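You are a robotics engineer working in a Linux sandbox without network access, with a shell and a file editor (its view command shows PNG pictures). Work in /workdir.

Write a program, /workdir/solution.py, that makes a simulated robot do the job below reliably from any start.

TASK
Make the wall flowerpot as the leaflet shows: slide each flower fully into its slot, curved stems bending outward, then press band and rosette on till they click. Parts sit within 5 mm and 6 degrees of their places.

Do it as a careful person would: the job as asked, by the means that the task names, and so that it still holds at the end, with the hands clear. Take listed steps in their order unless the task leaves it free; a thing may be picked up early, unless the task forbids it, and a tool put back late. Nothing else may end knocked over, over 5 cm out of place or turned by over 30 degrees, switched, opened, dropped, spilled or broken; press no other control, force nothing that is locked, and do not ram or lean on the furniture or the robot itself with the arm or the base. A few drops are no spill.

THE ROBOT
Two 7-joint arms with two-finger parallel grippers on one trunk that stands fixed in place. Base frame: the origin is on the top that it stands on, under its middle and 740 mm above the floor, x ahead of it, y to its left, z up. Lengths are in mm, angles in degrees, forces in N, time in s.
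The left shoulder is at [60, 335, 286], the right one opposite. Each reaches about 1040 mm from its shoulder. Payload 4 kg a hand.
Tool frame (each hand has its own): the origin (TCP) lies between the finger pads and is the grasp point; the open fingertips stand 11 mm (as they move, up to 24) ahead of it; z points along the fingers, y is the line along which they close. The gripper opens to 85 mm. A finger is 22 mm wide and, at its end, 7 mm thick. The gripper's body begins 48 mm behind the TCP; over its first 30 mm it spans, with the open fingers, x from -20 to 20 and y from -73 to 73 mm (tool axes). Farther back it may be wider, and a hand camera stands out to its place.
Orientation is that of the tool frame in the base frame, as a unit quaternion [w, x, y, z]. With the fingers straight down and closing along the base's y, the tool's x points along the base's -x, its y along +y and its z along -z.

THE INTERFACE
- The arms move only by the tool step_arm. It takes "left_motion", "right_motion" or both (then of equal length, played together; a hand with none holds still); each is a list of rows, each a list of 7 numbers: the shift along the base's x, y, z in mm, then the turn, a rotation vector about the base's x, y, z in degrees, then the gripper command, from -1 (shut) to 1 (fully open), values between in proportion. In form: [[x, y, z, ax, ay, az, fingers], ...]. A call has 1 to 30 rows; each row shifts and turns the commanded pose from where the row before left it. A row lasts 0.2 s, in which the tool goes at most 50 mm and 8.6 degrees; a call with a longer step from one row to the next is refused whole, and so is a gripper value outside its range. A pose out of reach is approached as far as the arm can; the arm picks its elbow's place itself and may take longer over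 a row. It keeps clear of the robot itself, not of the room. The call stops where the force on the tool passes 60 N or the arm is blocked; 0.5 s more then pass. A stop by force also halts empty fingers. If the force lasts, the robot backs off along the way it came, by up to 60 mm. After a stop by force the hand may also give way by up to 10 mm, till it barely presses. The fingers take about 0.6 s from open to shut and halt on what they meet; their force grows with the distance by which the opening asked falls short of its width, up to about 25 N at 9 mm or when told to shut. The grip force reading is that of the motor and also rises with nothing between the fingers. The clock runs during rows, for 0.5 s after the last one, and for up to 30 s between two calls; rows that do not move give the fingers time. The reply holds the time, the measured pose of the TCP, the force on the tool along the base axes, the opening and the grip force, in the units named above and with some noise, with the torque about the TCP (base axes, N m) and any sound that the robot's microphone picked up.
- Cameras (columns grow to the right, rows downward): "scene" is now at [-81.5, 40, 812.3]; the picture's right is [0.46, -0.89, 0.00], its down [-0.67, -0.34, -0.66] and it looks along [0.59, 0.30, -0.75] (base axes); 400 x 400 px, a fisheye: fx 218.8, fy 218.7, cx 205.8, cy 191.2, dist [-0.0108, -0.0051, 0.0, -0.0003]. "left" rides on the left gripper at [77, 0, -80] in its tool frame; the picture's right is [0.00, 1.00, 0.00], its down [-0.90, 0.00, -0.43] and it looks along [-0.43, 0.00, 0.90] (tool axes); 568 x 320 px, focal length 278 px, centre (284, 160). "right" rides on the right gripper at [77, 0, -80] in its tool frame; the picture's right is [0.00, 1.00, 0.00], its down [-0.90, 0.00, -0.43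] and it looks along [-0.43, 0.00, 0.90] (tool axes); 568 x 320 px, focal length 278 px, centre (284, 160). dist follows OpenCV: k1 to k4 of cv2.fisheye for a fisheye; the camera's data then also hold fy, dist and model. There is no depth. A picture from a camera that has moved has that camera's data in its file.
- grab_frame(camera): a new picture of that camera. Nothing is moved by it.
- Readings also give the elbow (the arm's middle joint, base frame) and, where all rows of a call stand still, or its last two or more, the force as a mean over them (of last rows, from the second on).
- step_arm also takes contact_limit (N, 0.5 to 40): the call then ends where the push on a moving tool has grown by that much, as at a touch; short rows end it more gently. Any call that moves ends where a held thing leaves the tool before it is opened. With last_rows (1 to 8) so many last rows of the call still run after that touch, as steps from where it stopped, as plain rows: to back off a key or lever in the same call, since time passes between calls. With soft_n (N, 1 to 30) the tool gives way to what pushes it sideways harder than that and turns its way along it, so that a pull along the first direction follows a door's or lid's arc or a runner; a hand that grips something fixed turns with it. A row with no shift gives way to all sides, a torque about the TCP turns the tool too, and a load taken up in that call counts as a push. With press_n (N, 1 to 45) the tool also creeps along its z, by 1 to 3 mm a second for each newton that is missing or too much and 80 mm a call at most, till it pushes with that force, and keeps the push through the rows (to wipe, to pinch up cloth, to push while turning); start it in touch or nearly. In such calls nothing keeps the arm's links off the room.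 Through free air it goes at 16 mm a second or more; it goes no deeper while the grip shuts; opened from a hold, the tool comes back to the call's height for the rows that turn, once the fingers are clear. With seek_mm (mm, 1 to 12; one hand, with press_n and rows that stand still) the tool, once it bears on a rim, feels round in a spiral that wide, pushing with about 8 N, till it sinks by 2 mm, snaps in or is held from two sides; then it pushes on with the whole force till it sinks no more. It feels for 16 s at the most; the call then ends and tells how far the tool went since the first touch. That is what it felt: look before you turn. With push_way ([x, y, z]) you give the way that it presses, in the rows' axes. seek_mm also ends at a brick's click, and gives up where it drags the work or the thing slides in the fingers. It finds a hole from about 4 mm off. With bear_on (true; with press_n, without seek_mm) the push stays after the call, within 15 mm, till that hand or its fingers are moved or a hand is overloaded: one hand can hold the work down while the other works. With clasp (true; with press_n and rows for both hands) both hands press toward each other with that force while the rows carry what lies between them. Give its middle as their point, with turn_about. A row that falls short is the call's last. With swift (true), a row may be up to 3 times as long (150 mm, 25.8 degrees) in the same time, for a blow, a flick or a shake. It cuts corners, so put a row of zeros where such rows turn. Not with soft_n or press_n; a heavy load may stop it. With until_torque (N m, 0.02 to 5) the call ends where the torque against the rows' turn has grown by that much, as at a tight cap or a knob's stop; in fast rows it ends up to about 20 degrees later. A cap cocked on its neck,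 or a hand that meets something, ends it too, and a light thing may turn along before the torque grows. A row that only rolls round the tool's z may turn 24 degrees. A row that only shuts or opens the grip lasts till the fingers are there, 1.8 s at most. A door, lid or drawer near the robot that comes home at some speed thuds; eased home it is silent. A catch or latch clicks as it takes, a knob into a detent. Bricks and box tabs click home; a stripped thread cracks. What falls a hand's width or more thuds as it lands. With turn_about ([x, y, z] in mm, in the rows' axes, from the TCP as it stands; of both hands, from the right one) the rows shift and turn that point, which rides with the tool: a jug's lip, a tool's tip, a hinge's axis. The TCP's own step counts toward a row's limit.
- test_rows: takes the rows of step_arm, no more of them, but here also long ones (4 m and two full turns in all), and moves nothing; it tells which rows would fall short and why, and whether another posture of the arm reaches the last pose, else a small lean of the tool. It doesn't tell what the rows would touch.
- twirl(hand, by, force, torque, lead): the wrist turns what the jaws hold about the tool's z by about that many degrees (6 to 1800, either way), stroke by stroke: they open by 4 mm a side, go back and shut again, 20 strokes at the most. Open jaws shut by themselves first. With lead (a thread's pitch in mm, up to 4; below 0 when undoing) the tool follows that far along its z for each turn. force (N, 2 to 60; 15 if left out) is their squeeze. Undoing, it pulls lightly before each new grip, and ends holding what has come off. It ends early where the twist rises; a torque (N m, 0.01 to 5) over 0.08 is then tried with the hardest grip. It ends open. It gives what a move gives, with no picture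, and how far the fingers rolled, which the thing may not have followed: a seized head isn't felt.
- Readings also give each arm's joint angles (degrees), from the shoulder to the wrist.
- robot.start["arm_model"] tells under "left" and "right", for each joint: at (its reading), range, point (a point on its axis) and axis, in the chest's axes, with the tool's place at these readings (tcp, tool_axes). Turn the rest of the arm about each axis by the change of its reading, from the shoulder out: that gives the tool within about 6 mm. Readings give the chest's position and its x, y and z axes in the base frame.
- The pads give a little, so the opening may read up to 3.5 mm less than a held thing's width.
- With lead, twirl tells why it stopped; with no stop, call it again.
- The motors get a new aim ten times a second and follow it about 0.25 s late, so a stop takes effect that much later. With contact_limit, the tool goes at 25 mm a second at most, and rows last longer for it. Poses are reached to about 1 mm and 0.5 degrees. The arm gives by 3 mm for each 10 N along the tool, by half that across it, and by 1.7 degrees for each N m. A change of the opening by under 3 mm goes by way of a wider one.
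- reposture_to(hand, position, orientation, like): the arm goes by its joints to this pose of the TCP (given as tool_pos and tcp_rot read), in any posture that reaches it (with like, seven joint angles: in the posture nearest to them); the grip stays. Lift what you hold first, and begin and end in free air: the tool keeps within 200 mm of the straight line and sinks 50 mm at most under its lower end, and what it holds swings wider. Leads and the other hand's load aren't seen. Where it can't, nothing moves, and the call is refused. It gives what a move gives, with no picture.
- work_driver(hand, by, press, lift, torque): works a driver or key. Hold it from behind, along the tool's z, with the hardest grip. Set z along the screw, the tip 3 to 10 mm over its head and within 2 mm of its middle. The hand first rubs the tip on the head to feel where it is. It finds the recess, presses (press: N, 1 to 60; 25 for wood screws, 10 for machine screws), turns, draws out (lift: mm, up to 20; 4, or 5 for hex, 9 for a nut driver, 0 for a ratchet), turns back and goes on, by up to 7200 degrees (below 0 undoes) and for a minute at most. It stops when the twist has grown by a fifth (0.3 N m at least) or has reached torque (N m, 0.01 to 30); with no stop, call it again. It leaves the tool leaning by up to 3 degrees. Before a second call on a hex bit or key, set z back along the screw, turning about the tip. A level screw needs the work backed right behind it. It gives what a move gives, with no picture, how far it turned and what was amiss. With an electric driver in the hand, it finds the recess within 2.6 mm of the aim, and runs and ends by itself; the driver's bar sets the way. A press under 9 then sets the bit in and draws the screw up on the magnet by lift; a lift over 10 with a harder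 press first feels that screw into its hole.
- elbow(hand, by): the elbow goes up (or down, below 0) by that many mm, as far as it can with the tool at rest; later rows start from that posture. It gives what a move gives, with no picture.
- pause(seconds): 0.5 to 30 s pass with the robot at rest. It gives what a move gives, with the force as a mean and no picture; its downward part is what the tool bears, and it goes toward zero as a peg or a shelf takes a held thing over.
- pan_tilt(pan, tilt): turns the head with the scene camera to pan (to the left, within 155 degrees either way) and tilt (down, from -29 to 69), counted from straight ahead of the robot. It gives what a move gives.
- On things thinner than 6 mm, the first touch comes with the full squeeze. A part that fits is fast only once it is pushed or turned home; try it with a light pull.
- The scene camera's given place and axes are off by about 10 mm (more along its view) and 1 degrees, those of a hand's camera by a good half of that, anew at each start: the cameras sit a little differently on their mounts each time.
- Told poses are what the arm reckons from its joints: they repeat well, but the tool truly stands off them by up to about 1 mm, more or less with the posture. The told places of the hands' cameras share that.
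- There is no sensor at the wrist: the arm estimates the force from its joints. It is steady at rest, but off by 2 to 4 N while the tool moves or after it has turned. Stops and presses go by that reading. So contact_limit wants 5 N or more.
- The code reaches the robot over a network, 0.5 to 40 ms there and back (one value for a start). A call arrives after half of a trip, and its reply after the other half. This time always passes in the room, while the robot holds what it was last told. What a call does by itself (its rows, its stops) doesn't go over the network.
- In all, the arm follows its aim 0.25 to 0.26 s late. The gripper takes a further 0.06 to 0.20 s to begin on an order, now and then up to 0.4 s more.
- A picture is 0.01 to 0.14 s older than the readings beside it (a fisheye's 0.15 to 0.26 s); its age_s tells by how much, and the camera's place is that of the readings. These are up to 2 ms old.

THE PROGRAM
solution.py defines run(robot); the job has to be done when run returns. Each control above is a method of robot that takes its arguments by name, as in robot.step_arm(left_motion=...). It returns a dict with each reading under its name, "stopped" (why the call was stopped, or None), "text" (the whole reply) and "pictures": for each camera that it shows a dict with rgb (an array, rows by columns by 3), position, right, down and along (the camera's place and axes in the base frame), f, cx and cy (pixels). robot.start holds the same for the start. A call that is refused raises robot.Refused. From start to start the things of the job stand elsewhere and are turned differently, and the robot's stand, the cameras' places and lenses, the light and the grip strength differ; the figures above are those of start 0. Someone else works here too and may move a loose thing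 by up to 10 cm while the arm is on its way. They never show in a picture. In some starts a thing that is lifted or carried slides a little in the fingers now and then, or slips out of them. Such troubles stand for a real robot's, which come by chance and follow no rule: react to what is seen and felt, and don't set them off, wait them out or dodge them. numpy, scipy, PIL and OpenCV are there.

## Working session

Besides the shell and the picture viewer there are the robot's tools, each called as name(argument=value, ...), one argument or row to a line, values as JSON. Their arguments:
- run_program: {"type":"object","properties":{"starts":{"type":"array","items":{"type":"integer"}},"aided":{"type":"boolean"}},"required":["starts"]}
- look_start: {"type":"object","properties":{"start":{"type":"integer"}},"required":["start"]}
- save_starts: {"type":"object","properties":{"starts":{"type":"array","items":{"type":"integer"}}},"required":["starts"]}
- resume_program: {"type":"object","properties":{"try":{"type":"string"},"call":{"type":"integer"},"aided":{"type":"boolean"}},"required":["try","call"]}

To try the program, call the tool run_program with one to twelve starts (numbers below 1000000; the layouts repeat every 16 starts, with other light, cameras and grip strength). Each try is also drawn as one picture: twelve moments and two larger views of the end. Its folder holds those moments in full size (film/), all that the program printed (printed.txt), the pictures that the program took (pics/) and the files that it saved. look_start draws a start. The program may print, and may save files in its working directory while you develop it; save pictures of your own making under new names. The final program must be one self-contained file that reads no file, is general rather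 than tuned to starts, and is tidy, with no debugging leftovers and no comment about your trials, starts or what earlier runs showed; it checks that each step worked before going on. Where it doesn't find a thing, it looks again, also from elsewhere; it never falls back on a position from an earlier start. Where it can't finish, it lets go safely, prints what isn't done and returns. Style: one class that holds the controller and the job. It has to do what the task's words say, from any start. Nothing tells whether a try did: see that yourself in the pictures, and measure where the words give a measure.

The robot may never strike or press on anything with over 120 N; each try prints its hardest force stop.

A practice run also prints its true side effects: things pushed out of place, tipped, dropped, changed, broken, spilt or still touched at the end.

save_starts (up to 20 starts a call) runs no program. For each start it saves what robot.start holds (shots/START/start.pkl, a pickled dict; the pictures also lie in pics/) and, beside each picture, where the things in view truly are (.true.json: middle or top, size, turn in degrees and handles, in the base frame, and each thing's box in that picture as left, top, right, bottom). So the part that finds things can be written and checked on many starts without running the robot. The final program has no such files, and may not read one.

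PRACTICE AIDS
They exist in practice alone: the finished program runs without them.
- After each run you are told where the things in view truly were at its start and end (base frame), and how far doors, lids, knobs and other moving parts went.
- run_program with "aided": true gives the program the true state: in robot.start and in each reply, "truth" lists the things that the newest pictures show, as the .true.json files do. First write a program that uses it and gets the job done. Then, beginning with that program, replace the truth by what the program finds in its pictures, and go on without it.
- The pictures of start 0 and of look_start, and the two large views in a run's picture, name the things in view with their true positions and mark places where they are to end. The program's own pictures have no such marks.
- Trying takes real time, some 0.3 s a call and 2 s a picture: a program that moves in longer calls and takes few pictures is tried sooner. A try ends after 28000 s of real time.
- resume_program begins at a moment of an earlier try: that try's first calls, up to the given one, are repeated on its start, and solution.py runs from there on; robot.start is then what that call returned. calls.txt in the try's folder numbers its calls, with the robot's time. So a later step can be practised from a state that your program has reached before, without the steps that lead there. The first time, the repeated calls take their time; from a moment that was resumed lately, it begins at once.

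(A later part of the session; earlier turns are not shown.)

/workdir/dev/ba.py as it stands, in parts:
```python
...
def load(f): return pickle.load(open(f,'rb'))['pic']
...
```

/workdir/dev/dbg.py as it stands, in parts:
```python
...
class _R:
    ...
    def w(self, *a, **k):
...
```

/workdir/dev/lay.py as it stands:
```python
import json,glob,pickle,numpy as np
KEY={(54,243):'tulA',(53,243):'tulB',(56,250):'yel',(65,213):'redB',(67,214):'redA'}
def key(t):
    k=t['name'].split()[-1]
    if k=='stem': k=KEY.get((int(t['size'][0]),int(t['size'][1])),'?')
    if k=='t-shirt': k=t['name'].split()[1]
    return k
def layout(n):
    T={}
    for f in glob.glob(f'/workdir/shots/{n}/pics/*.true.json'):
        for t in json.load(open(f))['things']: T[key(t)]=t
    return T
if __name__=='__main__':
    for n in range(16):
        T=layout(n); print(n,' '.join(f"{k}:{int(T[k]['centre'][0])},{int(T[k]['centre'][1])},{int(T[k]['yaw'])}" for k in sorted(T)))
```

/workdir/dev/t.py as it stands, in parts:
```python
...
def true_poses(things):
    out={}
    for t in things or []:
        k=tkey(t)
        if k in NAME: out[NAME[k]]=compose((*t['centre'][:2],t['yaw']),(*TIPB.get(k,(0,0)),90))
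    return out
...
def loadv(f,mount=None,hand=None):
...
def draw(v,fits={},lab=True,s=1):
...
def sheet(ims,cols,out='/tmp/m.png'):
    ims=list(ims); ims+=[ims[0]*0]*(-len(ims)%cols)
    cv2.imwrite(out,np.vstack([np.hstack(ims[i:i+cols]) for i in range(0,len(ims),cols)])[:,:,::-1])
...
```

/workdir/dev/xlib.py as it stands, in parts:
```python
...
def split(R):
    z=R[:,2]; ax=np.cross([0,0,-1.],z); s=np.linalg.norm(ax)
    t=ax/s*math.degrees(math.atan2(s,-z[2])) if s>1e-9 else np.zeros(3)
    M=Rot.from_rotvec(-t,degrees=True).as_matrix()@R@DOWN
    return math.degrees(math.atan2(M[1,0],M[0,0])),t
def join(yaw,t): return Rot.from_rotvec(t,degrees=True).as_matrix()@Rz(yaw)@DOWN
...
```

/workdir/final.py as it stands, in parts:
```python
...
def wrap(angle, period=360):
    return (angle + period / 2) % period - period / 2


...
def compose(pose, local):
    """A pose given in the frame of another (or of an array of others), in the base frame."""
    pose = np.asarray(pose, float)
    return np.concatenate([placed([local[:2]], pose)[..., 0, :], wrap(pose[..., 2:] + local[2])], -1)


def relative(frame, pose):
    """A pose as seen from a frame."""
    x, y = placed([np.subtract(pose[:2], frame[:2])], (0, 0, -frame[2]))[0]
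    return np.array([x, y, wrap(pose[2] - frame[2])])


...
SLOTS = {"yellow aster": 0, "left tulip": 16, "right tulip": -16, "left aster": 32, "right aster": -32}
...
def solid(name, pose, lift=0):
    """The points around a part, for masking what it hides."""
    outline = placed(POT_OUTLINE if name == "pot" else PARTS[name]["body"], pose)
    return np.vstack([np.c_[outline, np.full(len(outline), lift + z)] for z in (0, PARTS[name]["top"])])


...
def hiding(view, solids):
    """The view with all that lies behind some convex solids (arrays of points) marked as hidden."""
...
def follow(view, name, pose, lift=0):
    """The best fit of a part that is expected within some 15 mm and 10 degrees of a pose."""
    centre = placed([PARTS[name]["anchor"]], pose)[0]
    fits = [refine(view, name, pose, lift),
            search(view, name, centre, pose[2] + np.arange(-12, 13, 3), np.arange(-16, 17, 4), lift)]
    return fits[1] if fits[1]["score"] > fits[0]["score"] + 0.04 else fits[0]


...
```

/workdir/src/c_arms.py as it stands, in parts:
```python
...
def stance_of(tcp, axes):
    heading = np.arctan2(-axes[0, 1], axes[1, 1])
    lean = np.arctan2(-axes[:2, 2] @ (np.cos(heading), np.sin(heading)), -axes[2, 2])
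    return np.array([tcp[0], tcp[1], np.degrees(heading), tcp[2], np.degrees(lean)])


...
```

View /workdir/runs/024_start2/film.png

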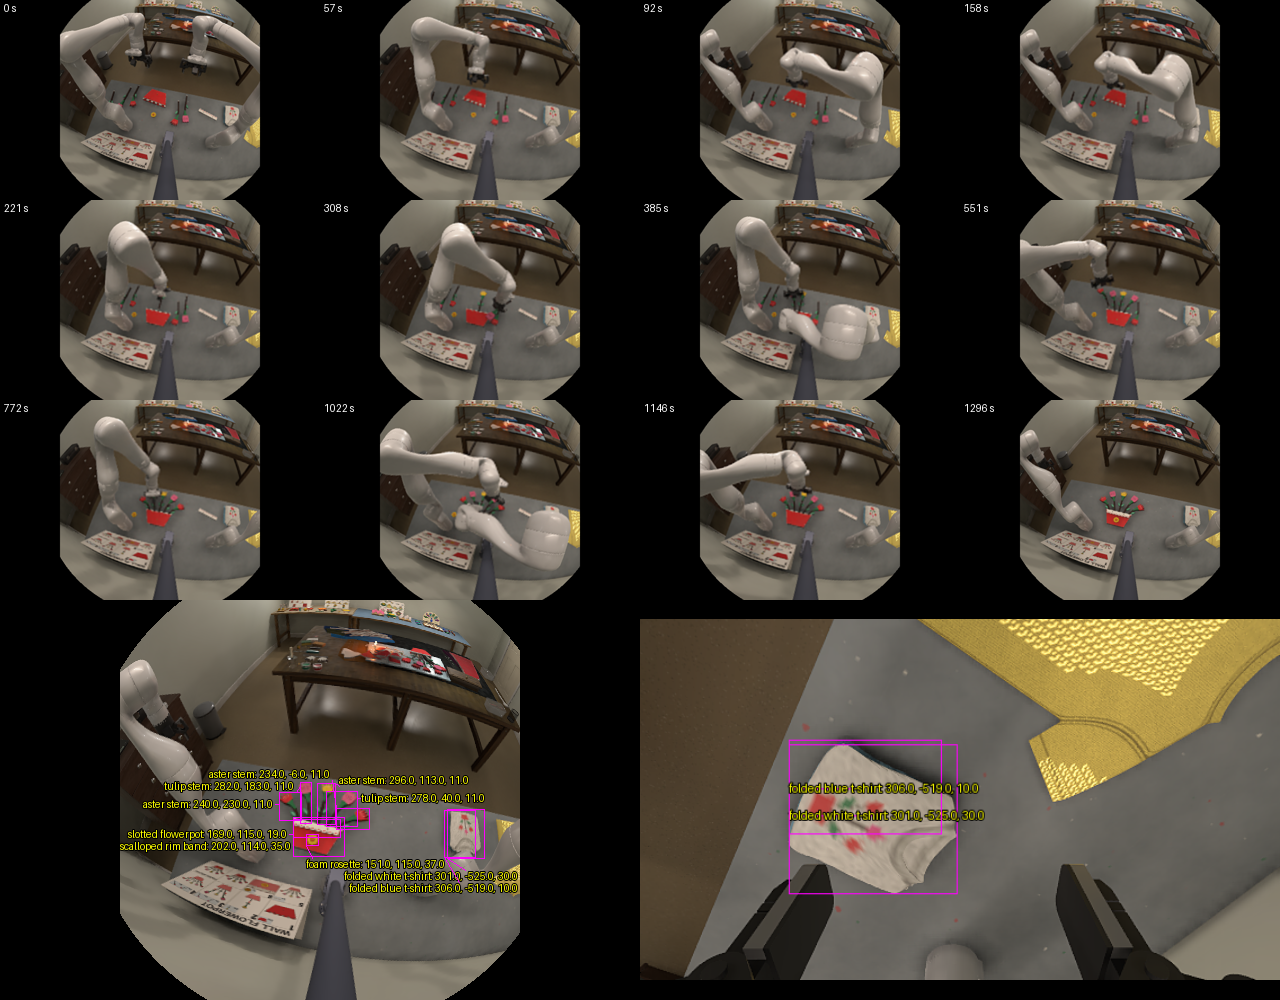

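```bash
cd /workdir && grep -v "^ *pic" runs/024_start0/log.txt | awk '/bring right aster/{c++} c>=2' | sed -E 's/^ +//' | grep -E "OFFSET|REVIEW|contact_limit=9|press_n|> push|step r|contact_limit=6|fit pot" | cut -c1-135 | head -42; echo; grep -v "^ *XX" runs/024_start2/log.txt | awk '/carry rosette/{c++} c>=2' | sed -E 's/^ +//' | cut -c1-150 | head -48
```

```text
fit pot {pose=[327.8 524.7 113.7] score=0.97 seen=0.95 spread=0.43} moved [0.3 -1.6 0.0] lift 0.00
OFFSET right aster [87.5 1.2 0.5] pot [327.8 524.7 113.7]
fit pot {pose=[327.7 525.8 113.8] score=0.94 seen=0.85 spread=0.24} moved [1.0 -0.4 0.1] lift 0.00
. 325 step r 695.40 [330.6, 498.4, 63.2] F [0.3, -0.8, 1.8] op 60.00
. 326 step r 697.50 [330.8, 498.5, 50.8] F [-1.2, -0.2, 2.9] op 60.30 contact_limit=6
. 327 step r 699.20 [331.2, 500.1, 50.6] F [-1.7, -3.1, 9.5] op 60.90 press_n=10
fit pot {pose=[328.4 526.5 113.7] score=0.89 seen=0.81 spread=0.47} moved [0.4 -0.9 -0.2] lift 0.00
OFFSET right aster [85.8 1.7 0.5] pot [328.4 526.5 113.7]
> push left right aster {stance=[79.5 -0.0 180.0 29.1 -15.0]} 99.25
. 337 step l 712.40 [382.2, 639.9, 29.4] F [1.3, 1.2, 0.1] op 11.90 contact_limit=9
fit pot {pose=[329.0 528.0 113.8] score=0.90 seen=0.82 spread=0.49} moved [1.0 -1.2 0.1] lift 0.00
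OFFSET right aster [27.0 0.9 -0.4] pot [329.0 528.0 113.8]
> push left right aster {stance=[148.3 -11.9 157.0 28.6 -15.0]} 69
. 350 step l 728.80 [400.0, 679.4, 29.9] F [-1.3, 6.5, -0.6] op 26.10 contact_limit=9
fit pot {pose=[329.2 528.0 113.4] score=0.90 seen=0.82 spread=0.47} moved [-0.1 -0.1 -0.4] lift 0.00
OFFSET right aster [0.8 0.9 -0.4] pot [329.2 528.0 113.4]
. 356 step r 735.70 [331.0, 499.8, 60.3] F [0.4, 0.7, 0.7] op 60.00 STOP the held thing left the tool; the commanded p
. 357 step r 736.60 [330.0, 498.1, 103.7] F [0.9, 0.2, -2.2] op 60.30
fit pot {pose=[327.7 523.5 113.4] score=0.99 seen=1.00 spread=0.39} moved [-3.5 3.1 0.0] lift 0.00
fit pot {pose=[326.6 523.8 113.6] score=0.99 seen=1.00 spread=0.37} moved [0.8 0.8 0.2] lift 0.00
REVIEW pot [327.2 523.6 113.5] ya [2.5 -0.6 1.7]3.9 lt [1.7 -2.0 0.8]2.6 rt [3.2 -0.5 0.1]3.3 la [1.1 -0.8 0.3]1.4 ra [4.7 -0.8 -0.4]5.
fit pot {pose=[327.8 524.1 113.7] score=0.98 seen=0.95 spread=0.40} moved [0.2 -0.8 0.2] lift 0.00
OFFSET right aster [4.3 0.9 -1.0] pot [327.8 524.1 113.7]
fit pot {pose=[327.6 525.2 113.6] score=0.93 seen=0.85 spread=0.24} moved [1.1 -0.2 -0.1] lift 0.00
. 367 step r 775.30 [331.2, 498.1, 62.6] F [0.2, -0.1, -0.4] op 60.00
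. 368 step r 777.40 [331.1, 498.6, 50.4] F [-0.2, 0.2, 3.2] op 60.30 contact_limit=6
. 369 step r 779.10 [331.7, 500.4, 50.5] F [-2.3, -1.5, 9.0] op 61.20 press_n=10
fit pot {pose=[328.8 526.8 113.6] score=0.91 seen=0.82 spread=0.47} moved [1.0 -1.7 0.0] lift 0.00
OFFSET right aster [1.7 1.8 -1.0] pot [328.8 526.8 113.6]
. 372 step r 781.20 [331.2, 497.7, 97.6] F [-0.6, -0.5, -1.1] op 60.00
fit pot {pose=[327.1 524.0 113.4] score=0.99 seen=1.00 spread=0.35} moved [-1.9 2.7 -0.2] lift 0.00
fit pot {pose=[326.3 524.9 113.5] score=0.99 seen=1.00 spread=0.44} moved [1.1 0.3 0.0] lift 0.00
REVIEW pot [326.7 524.4 113.5] ya [1.4 -1.9 2.2]3.0 lt [0.7 -2.4 1.1]2.4 rt [2.2 -0.9 0.2]2.4 la [0.2 -1.1 0.6]1.1 ra [3.8 -0.9 -0.5]4.
> push left yellow aster {stance=[149.0 0.0 0.0 27.1 0.0]} 71
. 385 step l 824.30 [266.9, 662.9, 27.5] F [-0.1, 0.5, -0.2] op 11.90 contact_limit=9
> push left left tulip {stance=[136.0 2.6 4.6 27.1 0.0]} 71
. 396 step l 835.40 [220.9, 618.7, 27.6] F [0.4, 0.0, -1.3] op 13.60 contact_limit=9
> push left right tulip {stance=[136.0 -2.6 -4.6 27.1 0.0]} 71
. 407 step l 847.80 [330.1, 666.5, 27.4] F [-2.3, 2.1, 0.8] op 13.30 contact_limit=9
> push left right aster {stance=[144.5 -9.5 157.0 26.6 0.0]} 71
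. 418 step l 865.80 [396.2, 673.2, 27.5] F [-2.2, 1.4, -0.8] op 24.90 contact_limit=9
fit pot {pose=[326.6 522.4 113.5] score=0.99 seen=1.00 spread=0.34} moved [-1.8 0.9 0.1] lift 0.00

> carry rosette {hand=right grip={stance=[2.3 -7.2 108.0 27.5 -20.0]} goal=[149.8 111.4 -1.2]}
> find right rosette [162.9 293.5 123.8 92.5 -20.0]
. 576 repo l 1234.50 [289.8, 690.5, 299.3] F [-2.0, -0.5, -1.1] op 85.20
. 577 repo r 1242.10 [184.2, 260.8, 195.3] F [0.2, 0.2, -1.9] op 59.60
. 578 step r 1243.00 [185.2, 260.9, 195.3] F [-0.7, 0.7, -2.5] op 85.20
pic p113 right
fit rosette {pose=[158.6 300.1 15.1] score=0.98 seen=1.00 spread=0.38} moved [0.0 0.3 -0.7] lift 0.00
> take right rosette {stance=[2.3 -7.2 108.0 27.5 -20.0]}
. 580 repo r 1245.60 [162.4, 293.8, 87.6] F [-0.5, 0.1, -1.4] op 85.20
pic p114 right
fit rosette {pose=[159.5 299.7 16.7] score=0.92 seen=1.00 spread=0.19} moved [0.8 -0.6 1.6] lift 0.00
. 582 step r 1246.80 [162.4, 293.8, 87.6] F [-0.7, 0.7, -1.6] op 56.40
. 583 step r 1247.70 [163.2, 293.9, 53.3] F [-0.2, 2.3, -0.8] op 56.40
. 584 step r 1249.30 [163.3, 293.5, 27.8] F [1.3, -1.7, 0.4] op 56.40 contact_limit=8
. 585 step r 1250.70 [163.2, 293.5, 27.9] F [2.4, -1.1, -1.1] op 40.80
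. 586 step r 1252.40 [163.5, 293.7, 92.6] F [1.2, -2.4, -3.3] op 40.80
. 587 repo r 1254.10 [157.4, 198.2, 92.4] F [0.8, -0.9, -0.8] op 40.80
. 588 repo r 1255.70 [152.1, 104.6, 92.7] F [0.2, -1.2, -1.4] op 40.80
< carry True
> press_on rosette {hand=right grip={stance=[2.3 -7.2 108.0 27.5 -20.0]} goal=[149.8 111.4 -1.2]}
> aim_at_pegs rosette {hand=right grip={stance=[2.3 -7.2 108.0 27.5 -20.0]} goal=[149.8 111.4 -1.2]}
. 589 step r 1256.50 [151.1, 104.1, 116.1] F [2.4, -0.6, -2.0] op 40.80
pic p115 right
fit rosette {pose=[148.9 110.6 -11.1] score=0.72 seen=0.69 spread=0.27} moved [-0.9 -0.8 -10.0] lift 88.63
fit pot {pose=[168.0 112.8 -0.9] score=0.86 seen=0.62 spread=0.31} moved [-0.9 1.8 0.3] lift 0.00
< aim_at_pegs [152.3 107.1 117.3 56.5 -20.0]
. 591 step r 1257.70 [152.7, 106.6, 70.3] F [1.1, -1.1, 0.0] op 40.80
. 592 step r 1260.60 [152.4, 107.2, 65.2] F [-1.7, 0.5, -0.6] op 40.80 contact_limit=8 STOP the force on the tool changed by as much as w
. 593 step r 1262.70 [152.9, 107.4, 56.2] F [-1.9, -2.9, 12.1] op 40.80 press_n=12 {'heard': 'snap'}
. 594 step r 1264.00 [152.8, 106.9, 56.1] F [-1.3, 0.6, -0.8] op 55.60
. 595 step r 1265.20 [152.6, 107.1, 112.3] F [-1.3, 0.7, -2.7] op 55.60
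. 596 step r 1266.10 [152.5, 107.2, 111.6] F [0.5, 0.7, -1.7] op 85.20
> advance
@call 596
> review
. 597 repo r 1278.90 [250.8, 111.6, 247.5] F [0.9, 0.7, -0.7] op 85.20
pic p116 right
fit pot {pose=[167.0 115.8 -1.4] score=0.80 seen=0.62 spread=0.39} moved [-1.0 3.0 -0.5] lift 0.00
fit yellow aster {pose=[169.3 115.7 -1.0] score=0.97 seen=0.89 spread=0.67} moved [0.3 -0.6 -0.0] lift 0.00
fit left tulip {pose=[167.2 134.7 14.5] score=0.94 seen=0.82 spread=0.71} moved [-0.2 -1.4 0.3] lift 0.00
fit right tulip {pose=[166.4 96.7 -17.6] score=0.96 seen=0.91 spread=0.81} moved [0.7 0.4 -0.3] lift 0.00
fit left aster {pose=[159.6 155.1 29.7] score=0.95 seen=0.81 spread=0.88} moved [-0.2 -0.6 0.1] lift 0.00
fit right aster {pose=[158.1 76.7 -32.7] score=0.94 seen=0.81 spread=0.92} moved [0.9 -1.3 0.4] lift 0.00
fit band {pose=[203.8 114.9 -1.4] score=0.95 seen=1.00 spread=0.25} moved [0.6 -0.2 -0.1] lift 29.00
fit rosette {pose=[149.6 116.2 9.5] score=1.00 seen=1.00 spread=0.33} moved [1.0 -0.3 10.7] lift 29.00
. 599 repo r 1288.90 [266.1, 111.5, 247.8] F [-0.8, -0.3, -2.2] op 85.20
pic p117 right
fit pot {pose=[167.9 113.8 -1.3] score=0.84 seen=0.55 spread=0.46} moved [0.9 -2.0 0.1] lift 0.00
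```

```bash
cd /workdir && cat > /tmp/t14.py <<'E'
exec(open('/workdir/dev/t.py').read())
ims=[]
for f,n,lift in (('runs/024_start2/p115.pkl','rosette',88.63),('runs/024_start2/p116.pkl','rosette',29)):
    v=loadv(f); P=v['d']['poses']; fit=follow(v,n,P[n],lift)
    print(f,[ (t['name'][:8],t['centre'],t['yaw'],t['tilt']) for t in v['d']['truth'] if 'ros' in t['name'] or 'pot' in t['name']],fit['pose'])
    h=hiding(v,[solid(n,fit['pose'],lift),solid('band',P['band'],29)]); pf=follow(h,'pot',P['pot']); print(pf['pose'])
    ims.append(draw(h,{n:fit,'pot':pf},lab=False,s=2))
sheet(ims,1)
E
python /tmp/t14.py
```

```text
runs/024_start2/p115.pkl [('slotted ', [168.0, 113.0, 19.0], -91.0, 0), ('foam ros', [149.0, 112.0, 97.0], -55.0, 0)] [148.96 110.56 -11.61]
[168.01 112.77  -0.87]
runs/024_start2/p116.pkl [('slotted ', [169.0, 115.0, 19.0], -91.0, 0), ('foam ros', [151.0, 115.0, 37.0], -44.0, 0)] [149.62 116.22   9.5 ]
[167.04 115.77  -1.39]
```

View /tmp/m.png

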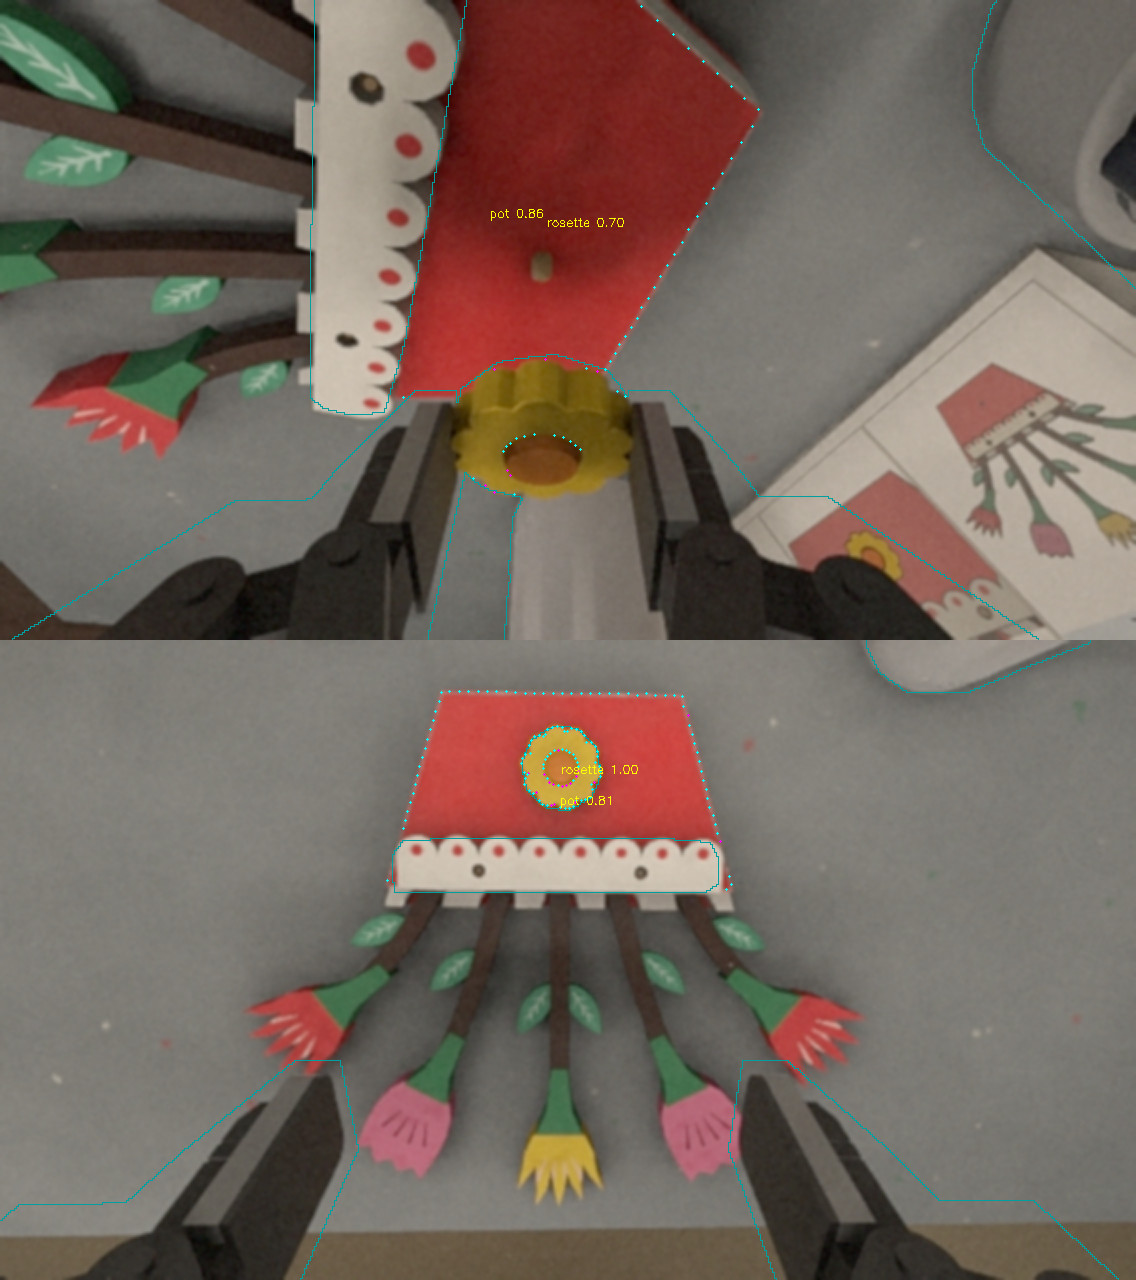

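```bash
cd /workdir && cat > /tmp/t15.py <<'E'
exec(open('/workdir/dev/t.py').read())
import re
MID={'yellow aster':(125,0),'left tulip':(121.5,21),'right tulip':(121.5,-20.5),'left aster':(106.5,26.5),'right aster':(107,-27.5)}
for run in sys.argv[1:]:
    L=open(f'runs/{run}/log.txt').read().split('\n'); ctx=''; E={}
    for i,l in enumerate(L):
        m=re.match(r' *> (review|watch_lane|hold_pot|take|aim_at|find)',l)
        if m: ctx=m.group(1)
        m=re.match(r' *pic (p\d+) (\w+)',l)
        if m and ctx in('review',):
            T=true_poses(pickle.load(open(f'runs/{run}/{m.group(1)}.pkl','rb'))['truth']); F={}
            for k in L[i+1:i+10]:
                q=re.match(r' *fit (.*) \{pose=\[(.*?)\]',k)
                if not q: break
                F[q.group(1)]=np.array(q.group(2).split(),float)
            if 'pot' not in T: continue
            key=(m.group(2),round(wrap(stance_of(*pickle.load(open(f'runs/{run}/{m.group(1)}.pkl','rb'))['shot']['tool'])[2]-T['pot'][2])/20)*20,'band' in F)
            e={'pot':relative(T['pot'],F['pot'])}
            for n in F:
                if n in SLOTS and n in T: e[n]=relative(compose(T[n],(*MID[n],0)),compose(F[n],(*MID[n],0)))
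                elif n in T and n!='pot': e[n]=relative(T[n],F[n])
            E.setdefault(key,[]).append(e)
    for k,es in E.items(): print(run,k,len(es),*[f"{''.join(w[0] for w in n.split())} {np.mean([e[n] for e in es if n in e],0).round(1)}" for n in es[0] if n!='rosette'])
E
python /tmp/t15.py 024_start0 024_start1 024_start2 | sed -E 's/\[ +/[/g; s/ +/ /g'
cat > /tmp/t16.py <<'E'
exec(open('/workdir/dev/t.py').read())
import re
run=sys.argv[1]; L=open(f'runs/{run}/log.txt').read().split('\n'); ctx=''; out=[]
for i,l in enumerate(L):
    m=re.match(r' *> (review|watch_lane|hold_pot|aim_at|push|slide_in)',l)
    if m: ctx=m.group(1)
    if m and ctx=='slide_in': out.append('\n')
    m=re.match(r' *pic (p\d+) (\w+)',l)
    if m and ctx in('review','watch_lane','aim_at'):
        T=true_poses(pickle.load(open(f'runs/{run}/{m.group(1)}.pkl','rb'))['truth'])
        if 'pot' in T: out.append(ctx[0]+':%d,%d,%d'%tuple(T['pot']))
print(*out)
E
python /tmp/t16.py 024_start0; python /tmp/t16.py 024_start2
```

```text
024_start0 ('left', 0, False) 7 p [-1. 0.4 -0.4] ya [-1.1 -0.7 -0. ] lt [-1.7 1.2 0.4] rt [-1.7 -1.9 -0.5] la [-0.4 -0.4 -0.1] ra [-0.9 -0.4 0.1]
024_start0 ('left', 180, False) 5 p [-0.1 0.5 -0.4] ya [-0.8 -0.9 -0.1] lt [-1. 1.1 0.2] rt [-1.2 -1.9 -0.4] la [0.2 -0.3 -0.2] ra [-0.6 -0.7 -0.1]
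024_start0 ('left', -180, False) 2 p [-0.3 0.2 0.2] ya [-0.9 -0.9 -0.1] lt [-1.1 1.7 0.2] rt [-1.4 -2.1 -0.5] la [-0.2 -0.1 -0.3] ra [-0.7 -0.1 0. ]
024_start0 ('left', 0, True) 2 p [-1.4 0.8 0.2] ya [-1.2 -0.5 0.2] lt [-1.4 1. -0.1] rt [-1.4 -1.9 -0.3] la [-0.2 -0.2 0.1] ra [-0.9 -0.3 0. ] b [-0.6 0.5 -0.5]
024_start0 ('left', -180, True) 2 p [-0.5 0.5 0.5] ya [-1.2 -0.9 0.2] lt [-0.9 0.6 -0.1] rt [-1. -2. -0.2] la [0.3 -0.4 0.1] ra [-0.6 -0.3 -0.1] b [-0.8 0.4 -0.6]
024_start1 ('left', 0, False) 3 p [-1.6 0.2 -0.2] ya [-3.6 -0.5 -0. ] lt [-4.7 1.7 0.7] rt [-4.1 -1.4 -0.1] la [-2.3 0.4 0. ] ra [-2.6 0. -0.1]
024_start1 ('left', 180, False) 2 p [-0.6 0.5 -0.1] ya [-3.3 0.1 0.2] lt [-3.9 2.2 0.7] rt [-3.7 -1. 0.4] la [-1.5 1.7 -0.2] ra [-2.2 -0.1 -0. ]
024_start1 ('left', -180, False) 1 p [-0.7 0.5 0.1] ya [-3.6 -0.5 0.3] lt [-3.3 2.8 -0.1] rt [-3.1 -1.3 -0.3] la [-1.1 1.4 -0.6] ra [-2.9 0.2 0. ]
024_start1 ('left', 0, True) 2 p [-1. 0.7 -0.4] ya [-3.9 -0.5 -0.1] lt [-4.3 2.5 0.2] rt [-4.3 -1.1 -0.6] la [-2.2 0.6 0.1] ra [-2.7 0.4 -0.3] b [-2. 0.3 -0.1]
024_start1 ('left', 180, True) 2 p [-1.1 0.8 0. ] ya [-3.9 -0.1 0. ] lt [-3.6 3.1 -0.1] rt [-3.9 -0.9 -0.3] la [-1.4 1.7 -0.3] ra [-2.7 0.4 -0.2] b [-2.4 0.7 0. ]
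024_start2 ('left', 0, False) 5 p [0.6 -2. 0.2] ya [-0.1 -3. 0.1] lt [-1.2 -0.7 0.5] rt [0. -2.9 -0.4] la [-0.4 -2.2 -0.2] ra [1.1 -0.5 -0.4]
024_start2 ('left', 180, False) 1 p [1. -1.7 -0.1] ya [-0.2 -2.7 -0.5] lt [-0. -0.9 0.6] rt [0.5 -2.6 -0.4] la [0.4 -1.8 0.1] ra [1.1 -0.7 -0.3]
024_start2 ('right', 0, False) 3 p [-1.2 1.3 0.3] ya [-1. 0.5 0.2] lt [-1.3 3. 0.3] rt [-2.2 0.1 -0.2] la [0.2 1.3 -0.1] ra [-1.4 1.2 0.3]
024_start2 ('right', -180, False) 3 p [-0.7 -0.9 0.4] ya [-0.5 -1.3 0.2] lt [-1.3 1.2 0. ] rt [-0.6 -1.7 -0. ] la [-0.4 -0.3 -0.5] ra [0.6 -0.8 0.2]
024_start2 ('left', -180, False) 4 p [0.9 -1.8 0.3] ya [0.1 -2.6 0.3] lt [-0.7 -0.4 0.2] rt [0.1 -2.4 -0.2] la [0.4 -1.7 -0.6] ra [1.1 -0.5 0.1]
024_start2 ('left', 0, True) 1 p [0.7 -2.1 -0.1] ya [-0.1 -3.1 0.2] lt [-1.3 -0.7 0.6] rt [0.4 -2.5 -0.1] la [-0.3 -2.8 -0.2] ra [1.7 -0.9 0. ] b [0.9 -1.5 -0.1]
024_start2 ('left', 180, True) 1 p [1. -2. -0.2] ya [-0.2 -3.1 0.3] lt [-0.9 -0.5 0.4] rt [0.4 -2.2 0.1] la [0.4 -2.3 -0.2] ra [1.7 -1.1 0.3] b [1. -1.5 -0.1]
024_start2 ('right', 0, True) 1 p [-2. 0.8 -0.4] ya [-1.7 0.5 0. ] lt [-1.8 3. 0.5] rt [-2. -0.2 -0.6] la [-0.4 1.3 -0.3] ra [-1.6 1.1 0.3] b [-1.2 0.9 -0.4]
024_start2 ('right', -180, True) 1 p [-1.1 -1.2 -0.3] ya [-0.8 -1.5 0.1] lt [-1.4 0.9 0.3] rt [-0.2 -2.1 -0.3] la [-0.7 -0.4 -0.6] ra [0.8 -0.5 0.1] b [-0.8 -0.8 -0.4]

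 w:324,519,113 w:324,521,113 w:324,521,113 w:324,521,113 w:324,521,113 w:324,521,113 
 w:324,521,113 w:325,523,113 w:325,524,113 w:326,524,113 w:325,522,113 w:325,522,113 w:325,522,113 
 w:325,522,113 w:326,524,113 w:326,524,113 w:326,525,113 w:325,524,113 w:325,524,113 w:325,524,113 w:325,524,113 w:325,524,113 w:325,524,113 
 w:325,524,113 w:326,525,113 w:326,525,114 w:327,525,114 w:327,524,114 w:327,524,114 w:327,524,114 
 w:327,524,114 w:327,526,114 w:328,527,114 w:328,527,114 r:327,524,114 r:327,524,114 
 w:327,524,114 w:328,526,114 r:327,525,114 r:327,525,114 r:327,524,114 r:327,524,114 r:326,523,113 r:326,523,113 r:326,522,113 r:326,522,113 r:326,521,114 r:326,521,114 r:326,521,114 r:326,521,114 r:326,521,114 r:326,521,114 a:326,521,114 r:327,521,113 r:327,521,113 r:327,521,113 r:327,521,113 a:327,521,113 r:328,521,113 r:328,521,113

 w:175,119,0 w:175,119,0 w:175,118,0 w:175,118,0 w:175,118,0 w:175,118,0 w:175,118,0 w:175,118,0 w:175,118,0 
 w:175,118,0 w:174,112,0 w:174,112,0 w:174,112,0 w:174,112,0 w:174,112,0 w:174,112,0 
 w:174,112,0 w:173,113,0 w:173,113,0 w:173,113,0 w:173,113,0 w:173,113,0 
 w:173,113,0 w:174,114,0 w:174,114,0 w:174,114,0 w:174,114,0 w:174,114,0 w:174,114,0 
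 w:174,114,0 w:174,114,0 w:173,114,0 w:173,114,0 r:173,113,0 r:173,113,0 r:173,111,-1 r:173,111,-1 r:172,110,-1 r:172,110,-1 r:171,111,-1 r:171,111,-1 r:169,114,-1 r:169,114,-1 
 w:169,114,-1 
 w:169,114,-1 w:169,114,-1 w:168,114,-1 r:168,114,-1 r:168,114,-1 
 w:168,114,-1 w:168,114,-1 w:168,114,-1 r:168,114,-1 r:168,114,-1 r:168,114,-1 r:168,114,-1 r:168,114,-1 r:168,114,-1 a:168,114,-1 r:168,113,-1 r:168,113,-1 r:168,113,-1 r:168,113,-1 a:168,113,-1 r:169,115,-1 r:169,115,-1
```

```bash
cd /workdir && wc -l src/*.py final.py && cat src/a_shapes.py
```

```text
   196 src/a_shapes.py
   237 src/b_vision.py
   121 src/c_arms.py
   288 src/d_plan.py
   557 src/e_job.py
  1399 final.py
  2798 total
"""Assembles the wall flowerpot: five flowers into their slots, then band and rosette.

Lengths are in mm and angles in degrees. A pose on the table is (x, y, heading).
"""
from contextlib import suppress
from itertools import product

import cv2
import numpy as np
from scipy import ndimage
from scipy.optimize import least_squares
from scipy.spatial import cKDTree
from scipy.spatial.transform import Rotation


# ---------------------------------------------------------------- plane geometry

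def wrap(angle, period=360):
    return (angle + period / 2) % period - period / 2


def placed(points, pose):
    """Points (n, 2 or 3) of a part at one pose, or at each of an array of poses."""
    points, pose = np.asarray(points, float), np.asarray(pose, float)[..., None, :]
    cos, sin = np.cos(np.radians(pose[..., 2])), np.sin(np.radians(pose[..., 2]))
    columns = [pose[..., 0] + cos * points[:, 0] - sin * points[:, 1],
               pose[..., 1] + sin * points[:, 0] + cos * points[:, 1]]
    if points.shape[1] == 3:
        columns.append(np.broadcast_to(points[:, 2], columns[0].shape))
    return np.stack(columns, -1)


def compose(pose, local):
    """A pose given in the frame of another (or of an array of others), in the base frame."""
    pose = np.asarray(pose, float)
    return np.concatenate([placed([local[:2]], pose)[..., 0, :], wrap(pose[..., 2:] + local[2])], -1)


def relative(frame, pose):
    """A pose as seen from a frame."""
    x, y = placed([np.subtract(pose[:2], frame[:2])], (0, 0, -frame[2]))[0]
    return np.array([x, y, wrap(pose[2] - frame[2])])


def near(pose, other, distance, angle, period=360):
    return (np.hypot(*np.subtract(pose[:2], other[:2])) < distance
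            and abs(wrap(pose[2] - other[2], period)) < angle)


def mean_pose(poses):
    return compose(poses[0], np.mean([relative(poses[0], pose) for pose in poses], 0))


def unit(vectors):
    return vectors / np.maximum(np.linalg.norm(vectors, axis=-1, keepdims=True), 1e-9)


def lattice(*axes):
    return np.stack(np.meshgrid(*axes, indexing="ij"), -1).reshape(-1, len(axes)).astype(float)


def circle(x, y, radius):
    angles = np.radians(np.arange(0, 360, 30))
    return np.c_[x + radius * np.cos(angles), y + radius * np.sin(angles)]


def both_sides(half):
    """An outline from its half on the left of the x axis."""
    return np.array(half + [(x, -y) for x, y in half[::-1] if y], float)


def depth_in(outline, points):
    """How far points lie inside an outline; negative outside."""
    contour = outline.astype(np.float32)
    return np.array([cv2.pointPolygonTest(contour, (float(x), float(y)), True) for x, y in points[:, :2]])


# ---------------------------------------------------------------- the kit

OTHER, TABLE, RED, PINK, YELLOW, ORANGE, GREEN, BROWN, WHITE, BLACK, HIDDEN = range(11)

ASTER = both_sides([(0, 15.5), (11, 22), (23, 24), (39, 27.5), (22, 15), (46, 14), (26, 5), (50, 0)])
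TULIP = both_sides([(0, 14.7), (6, 20.5), (19, 24), (34, 25), (54.7, 23), (48.5, 15.8), (55.3, 7.6), (50.8, 0)])
CALYX = both_sides([(-44, 5), (-18, 7.5), (0, 14.5)])
LEAF = np.array([(-0.8, 6), (1, 13.4), (7.2, 21), (17.6, 25.6), (31, 26.8), (27, 17), (21, 10.3), (15, 6)])


def flower(colour, head, head_pose, bend, leaf_at, side):
    """Slabs (colour, outline, bottom, top) of a flower: origin at its tip, x along the shank.

    side is 1 or -1 for a stem that bends left or right, 0 for the straight one.
    """
    spine = np.array([(5.5, 0), (80, 0)] + bend, float)
    slabs = [(colour, placed(head, head_pose), 0, 22),
             (GREEN, placed(CALYX, head_pose), 0, 22),
             (BROWN, np.vstack([spine + (0, 6), spine[::-1] - (0, 6)]), 7, 19)]
    slabs += [(GREEN, (LEAF + (leaf_at, 0)) * (1, s), 13, 17) for s in ((1,) if side else (1, -1))]
    return [(c, outline * (1, side or 1), bottom, top) for c, outline, bottom, top in slabs]


def band():
    """Slabs of the band: origin between its holes, x toward its straight edge."""
    middles = np.arange(77, -78, -22)
    arc = np.radians(np.arange(90, 270, 30))
    scallops = [(-6.9 + 11 * np.cos(a), y + 11 * np.sin(a)) for y in middles for a in arc]
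    outline = np.array(scallops + [(-6.9, -88), (10.3, -88), (10.3, 88)])
    return ([(WHITE, outline, None, 12)] + [(RED, circle(-10.5, y, 3.1), 12, 12) for y in middles]
            + [(BLACK, circle(0, y, 3.6), 12, 12) for y in (44, -44)])


def rosette():
    """Slabs of the rosette: a petal points along x."""
    angles = np.radians(np.arange(0, 360, 3))
    radius = 17 + 3.6 * np.abs(np.cos(5 * angles)) ** 0.5
    return [(YELLOW, np.c_[radius * np.cos(angles), radius * np.sin(angles)], 0, 12),
            (ORANGE, circle(0, 0, 8.8), 12, 16)]


def model(slabs):
    """What the vision and the planner need of a part: sample points on its faces and edges."""
    spots, halo, rim, body = [], [], [], []
    for index, (colour, outline, bottom, top) in enumerate(slabs):
        others = slabs[:index] + slabs[index + 1:]
        area = cv2.contourArea(outline.astype(np.float32), True)
        pitch = np.clip(np.sqrt(abs(area)) / 7, 1.5, 8)
        grid = lattice(*[np.arange(low + pitch / 2, high, pitch) for low, high in zip(outline.min(0), outline.max(0))])
        keep = depth_in(outline, grid) > 1.2
        for _, other, _, height in slabs[index + 1:]:
            keep &= (depth_in(other, grid) < -1) | (height < top)
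        spots += [(x, y, top, colour) for x, y in grid[keep]]
        sides = np.roll(outline, -1, 0) - outline
        lengths = np.linalg.norm(sides, axis=1)
        ends = np.cumsum(lengths)
        marks = np.arange(1, ends[-1], np.clip(ends[-1] / 60, 2.2, 5))
        k = np.searchsorted(ends, marks)
        along = sides[k] / lengths[k, None]
        points = outline[k] + along * (marks - ends[k] + lengths[k])[:, None]
        normals = np.sign(area) * along[:, ::-1] * (1, -1)
        low, high = np.full(len(k), np.nan if bottom is None else bottom, float), np.full(len(k), top)
        for _, other, _, height in others:
            low[depth_in(other, points + 1.5 * normals) > 0] = height
        visible = ~(low > top)
        rim.append(np.c_[points, normals, low, high, np.full(len(k), colour)][visible])
        outside = points + 5 * normals
        halo.append(np.c_[outside, high, np.full(len(k), colour)][depth_in(outline, outside) < -4][::2])
        body.append(np.vstack([points[::2], grid[keep][::3]]))
    spots = np.array(spots)
    colours, group, counts = np.unique(spots[:, 3], return_inverse=True, return_counts=True)
    return {"spots": spots, "weight": 1 / np.sqrt(counts[group]), "halo": np.vstack(halo), "rim": np.vstack(rim),
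            "body": np.vstack(body), "colour": slabs[0][0], "top": slabs[0][3],
            "anchor": spots[spots[:, 3] == slabs[0][0], :2].mean(0),
            "area": cv2.contourArea(slabs[0][1].astype(np.float32))}


TULIP_STEM = (PINK, TULIP, (186.8, 11.7, 12.3), [(110, 0.5), (144.5, 3.3)], 91)
ASTER_STEM = (RED, ASTER, (163.8, 17.7, 22.9), [(102, 0.8), (122.3, 3.9)], 90.5)
PARTS = {
    "pot": model([(RED, both_sides([(-57.3, 63.8), (45.4, 97.8)]), 29, 29)]),
    "yellow aster": model(flower(YELLOW, ASTER, (200.3, 0, 0), [(156.8, 0)], 103.5, 0)),
    "left tulip": model(flower(*TULIP_STEM, 1)),
    "right tulip": model(flower(*TULIP_STEM, -1)),
    "left aster": model(flower(*ASTER_STEM, 1)),
    "right aster": model(flower(*ASTER_STEM, -1)),
    "band": model(band()),
    "rosette": model(rosette()),
}

SLOTS = {"yellow aster": 0, "left tulip": 16, "right tulip": -16, "left aster": 32, "right aster": -32}
SLOT_APEX, MOUTH, SEATED = -69.5, 127, 71
OVERTRAVEL = 2
PERIOD = {"rosette": 36}
POT_OUTLINE = both_sides([(-58, 64), (58, 102.5)])
CENTRE_PEG, PLATE = (-19, 0, 0), 29
ON_PEGS = {"band": (36, 0, 0), "rosette": CENTRE_PEG}
BALANCE = {name: (145 if abs(angle) > 20 else 170, 12 * np.sign(angle), 0) for name, angle in SLOTS.items()}


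def solid(name, pose, lift=0):
    """The points around a part, for masking what it hides."""
    outline = placed(POT_OUTLINE if name == "pot" else PARTS[name]["body"], pose)
    return np.vstack([np.c_[outline, np.full(len(outline), lift + z)] for z in (0, PARTS[name]["top"])])


def in_lane(pot, name, radius):
    """The pose of a flower in line with its slot, its tip at a radius from where the slots meet."""
    return compose(pot, compose((SLOT_APEX, 0, SLOTS[name]), (radius, 0, 0)))


def mouth_radius(name, aside):
    """The radius at which something in the lane, reaching out so far to both sides, meets the pot."""
    angle = np.radians(abs(SLOTS[name]))
    return (MOUTH + aside * np.sin(angle)) / np.cos(angle)


def lane_start(pot, name):
    return in_lane(pot, name, mouth_radius(name, 6) + 7)
```

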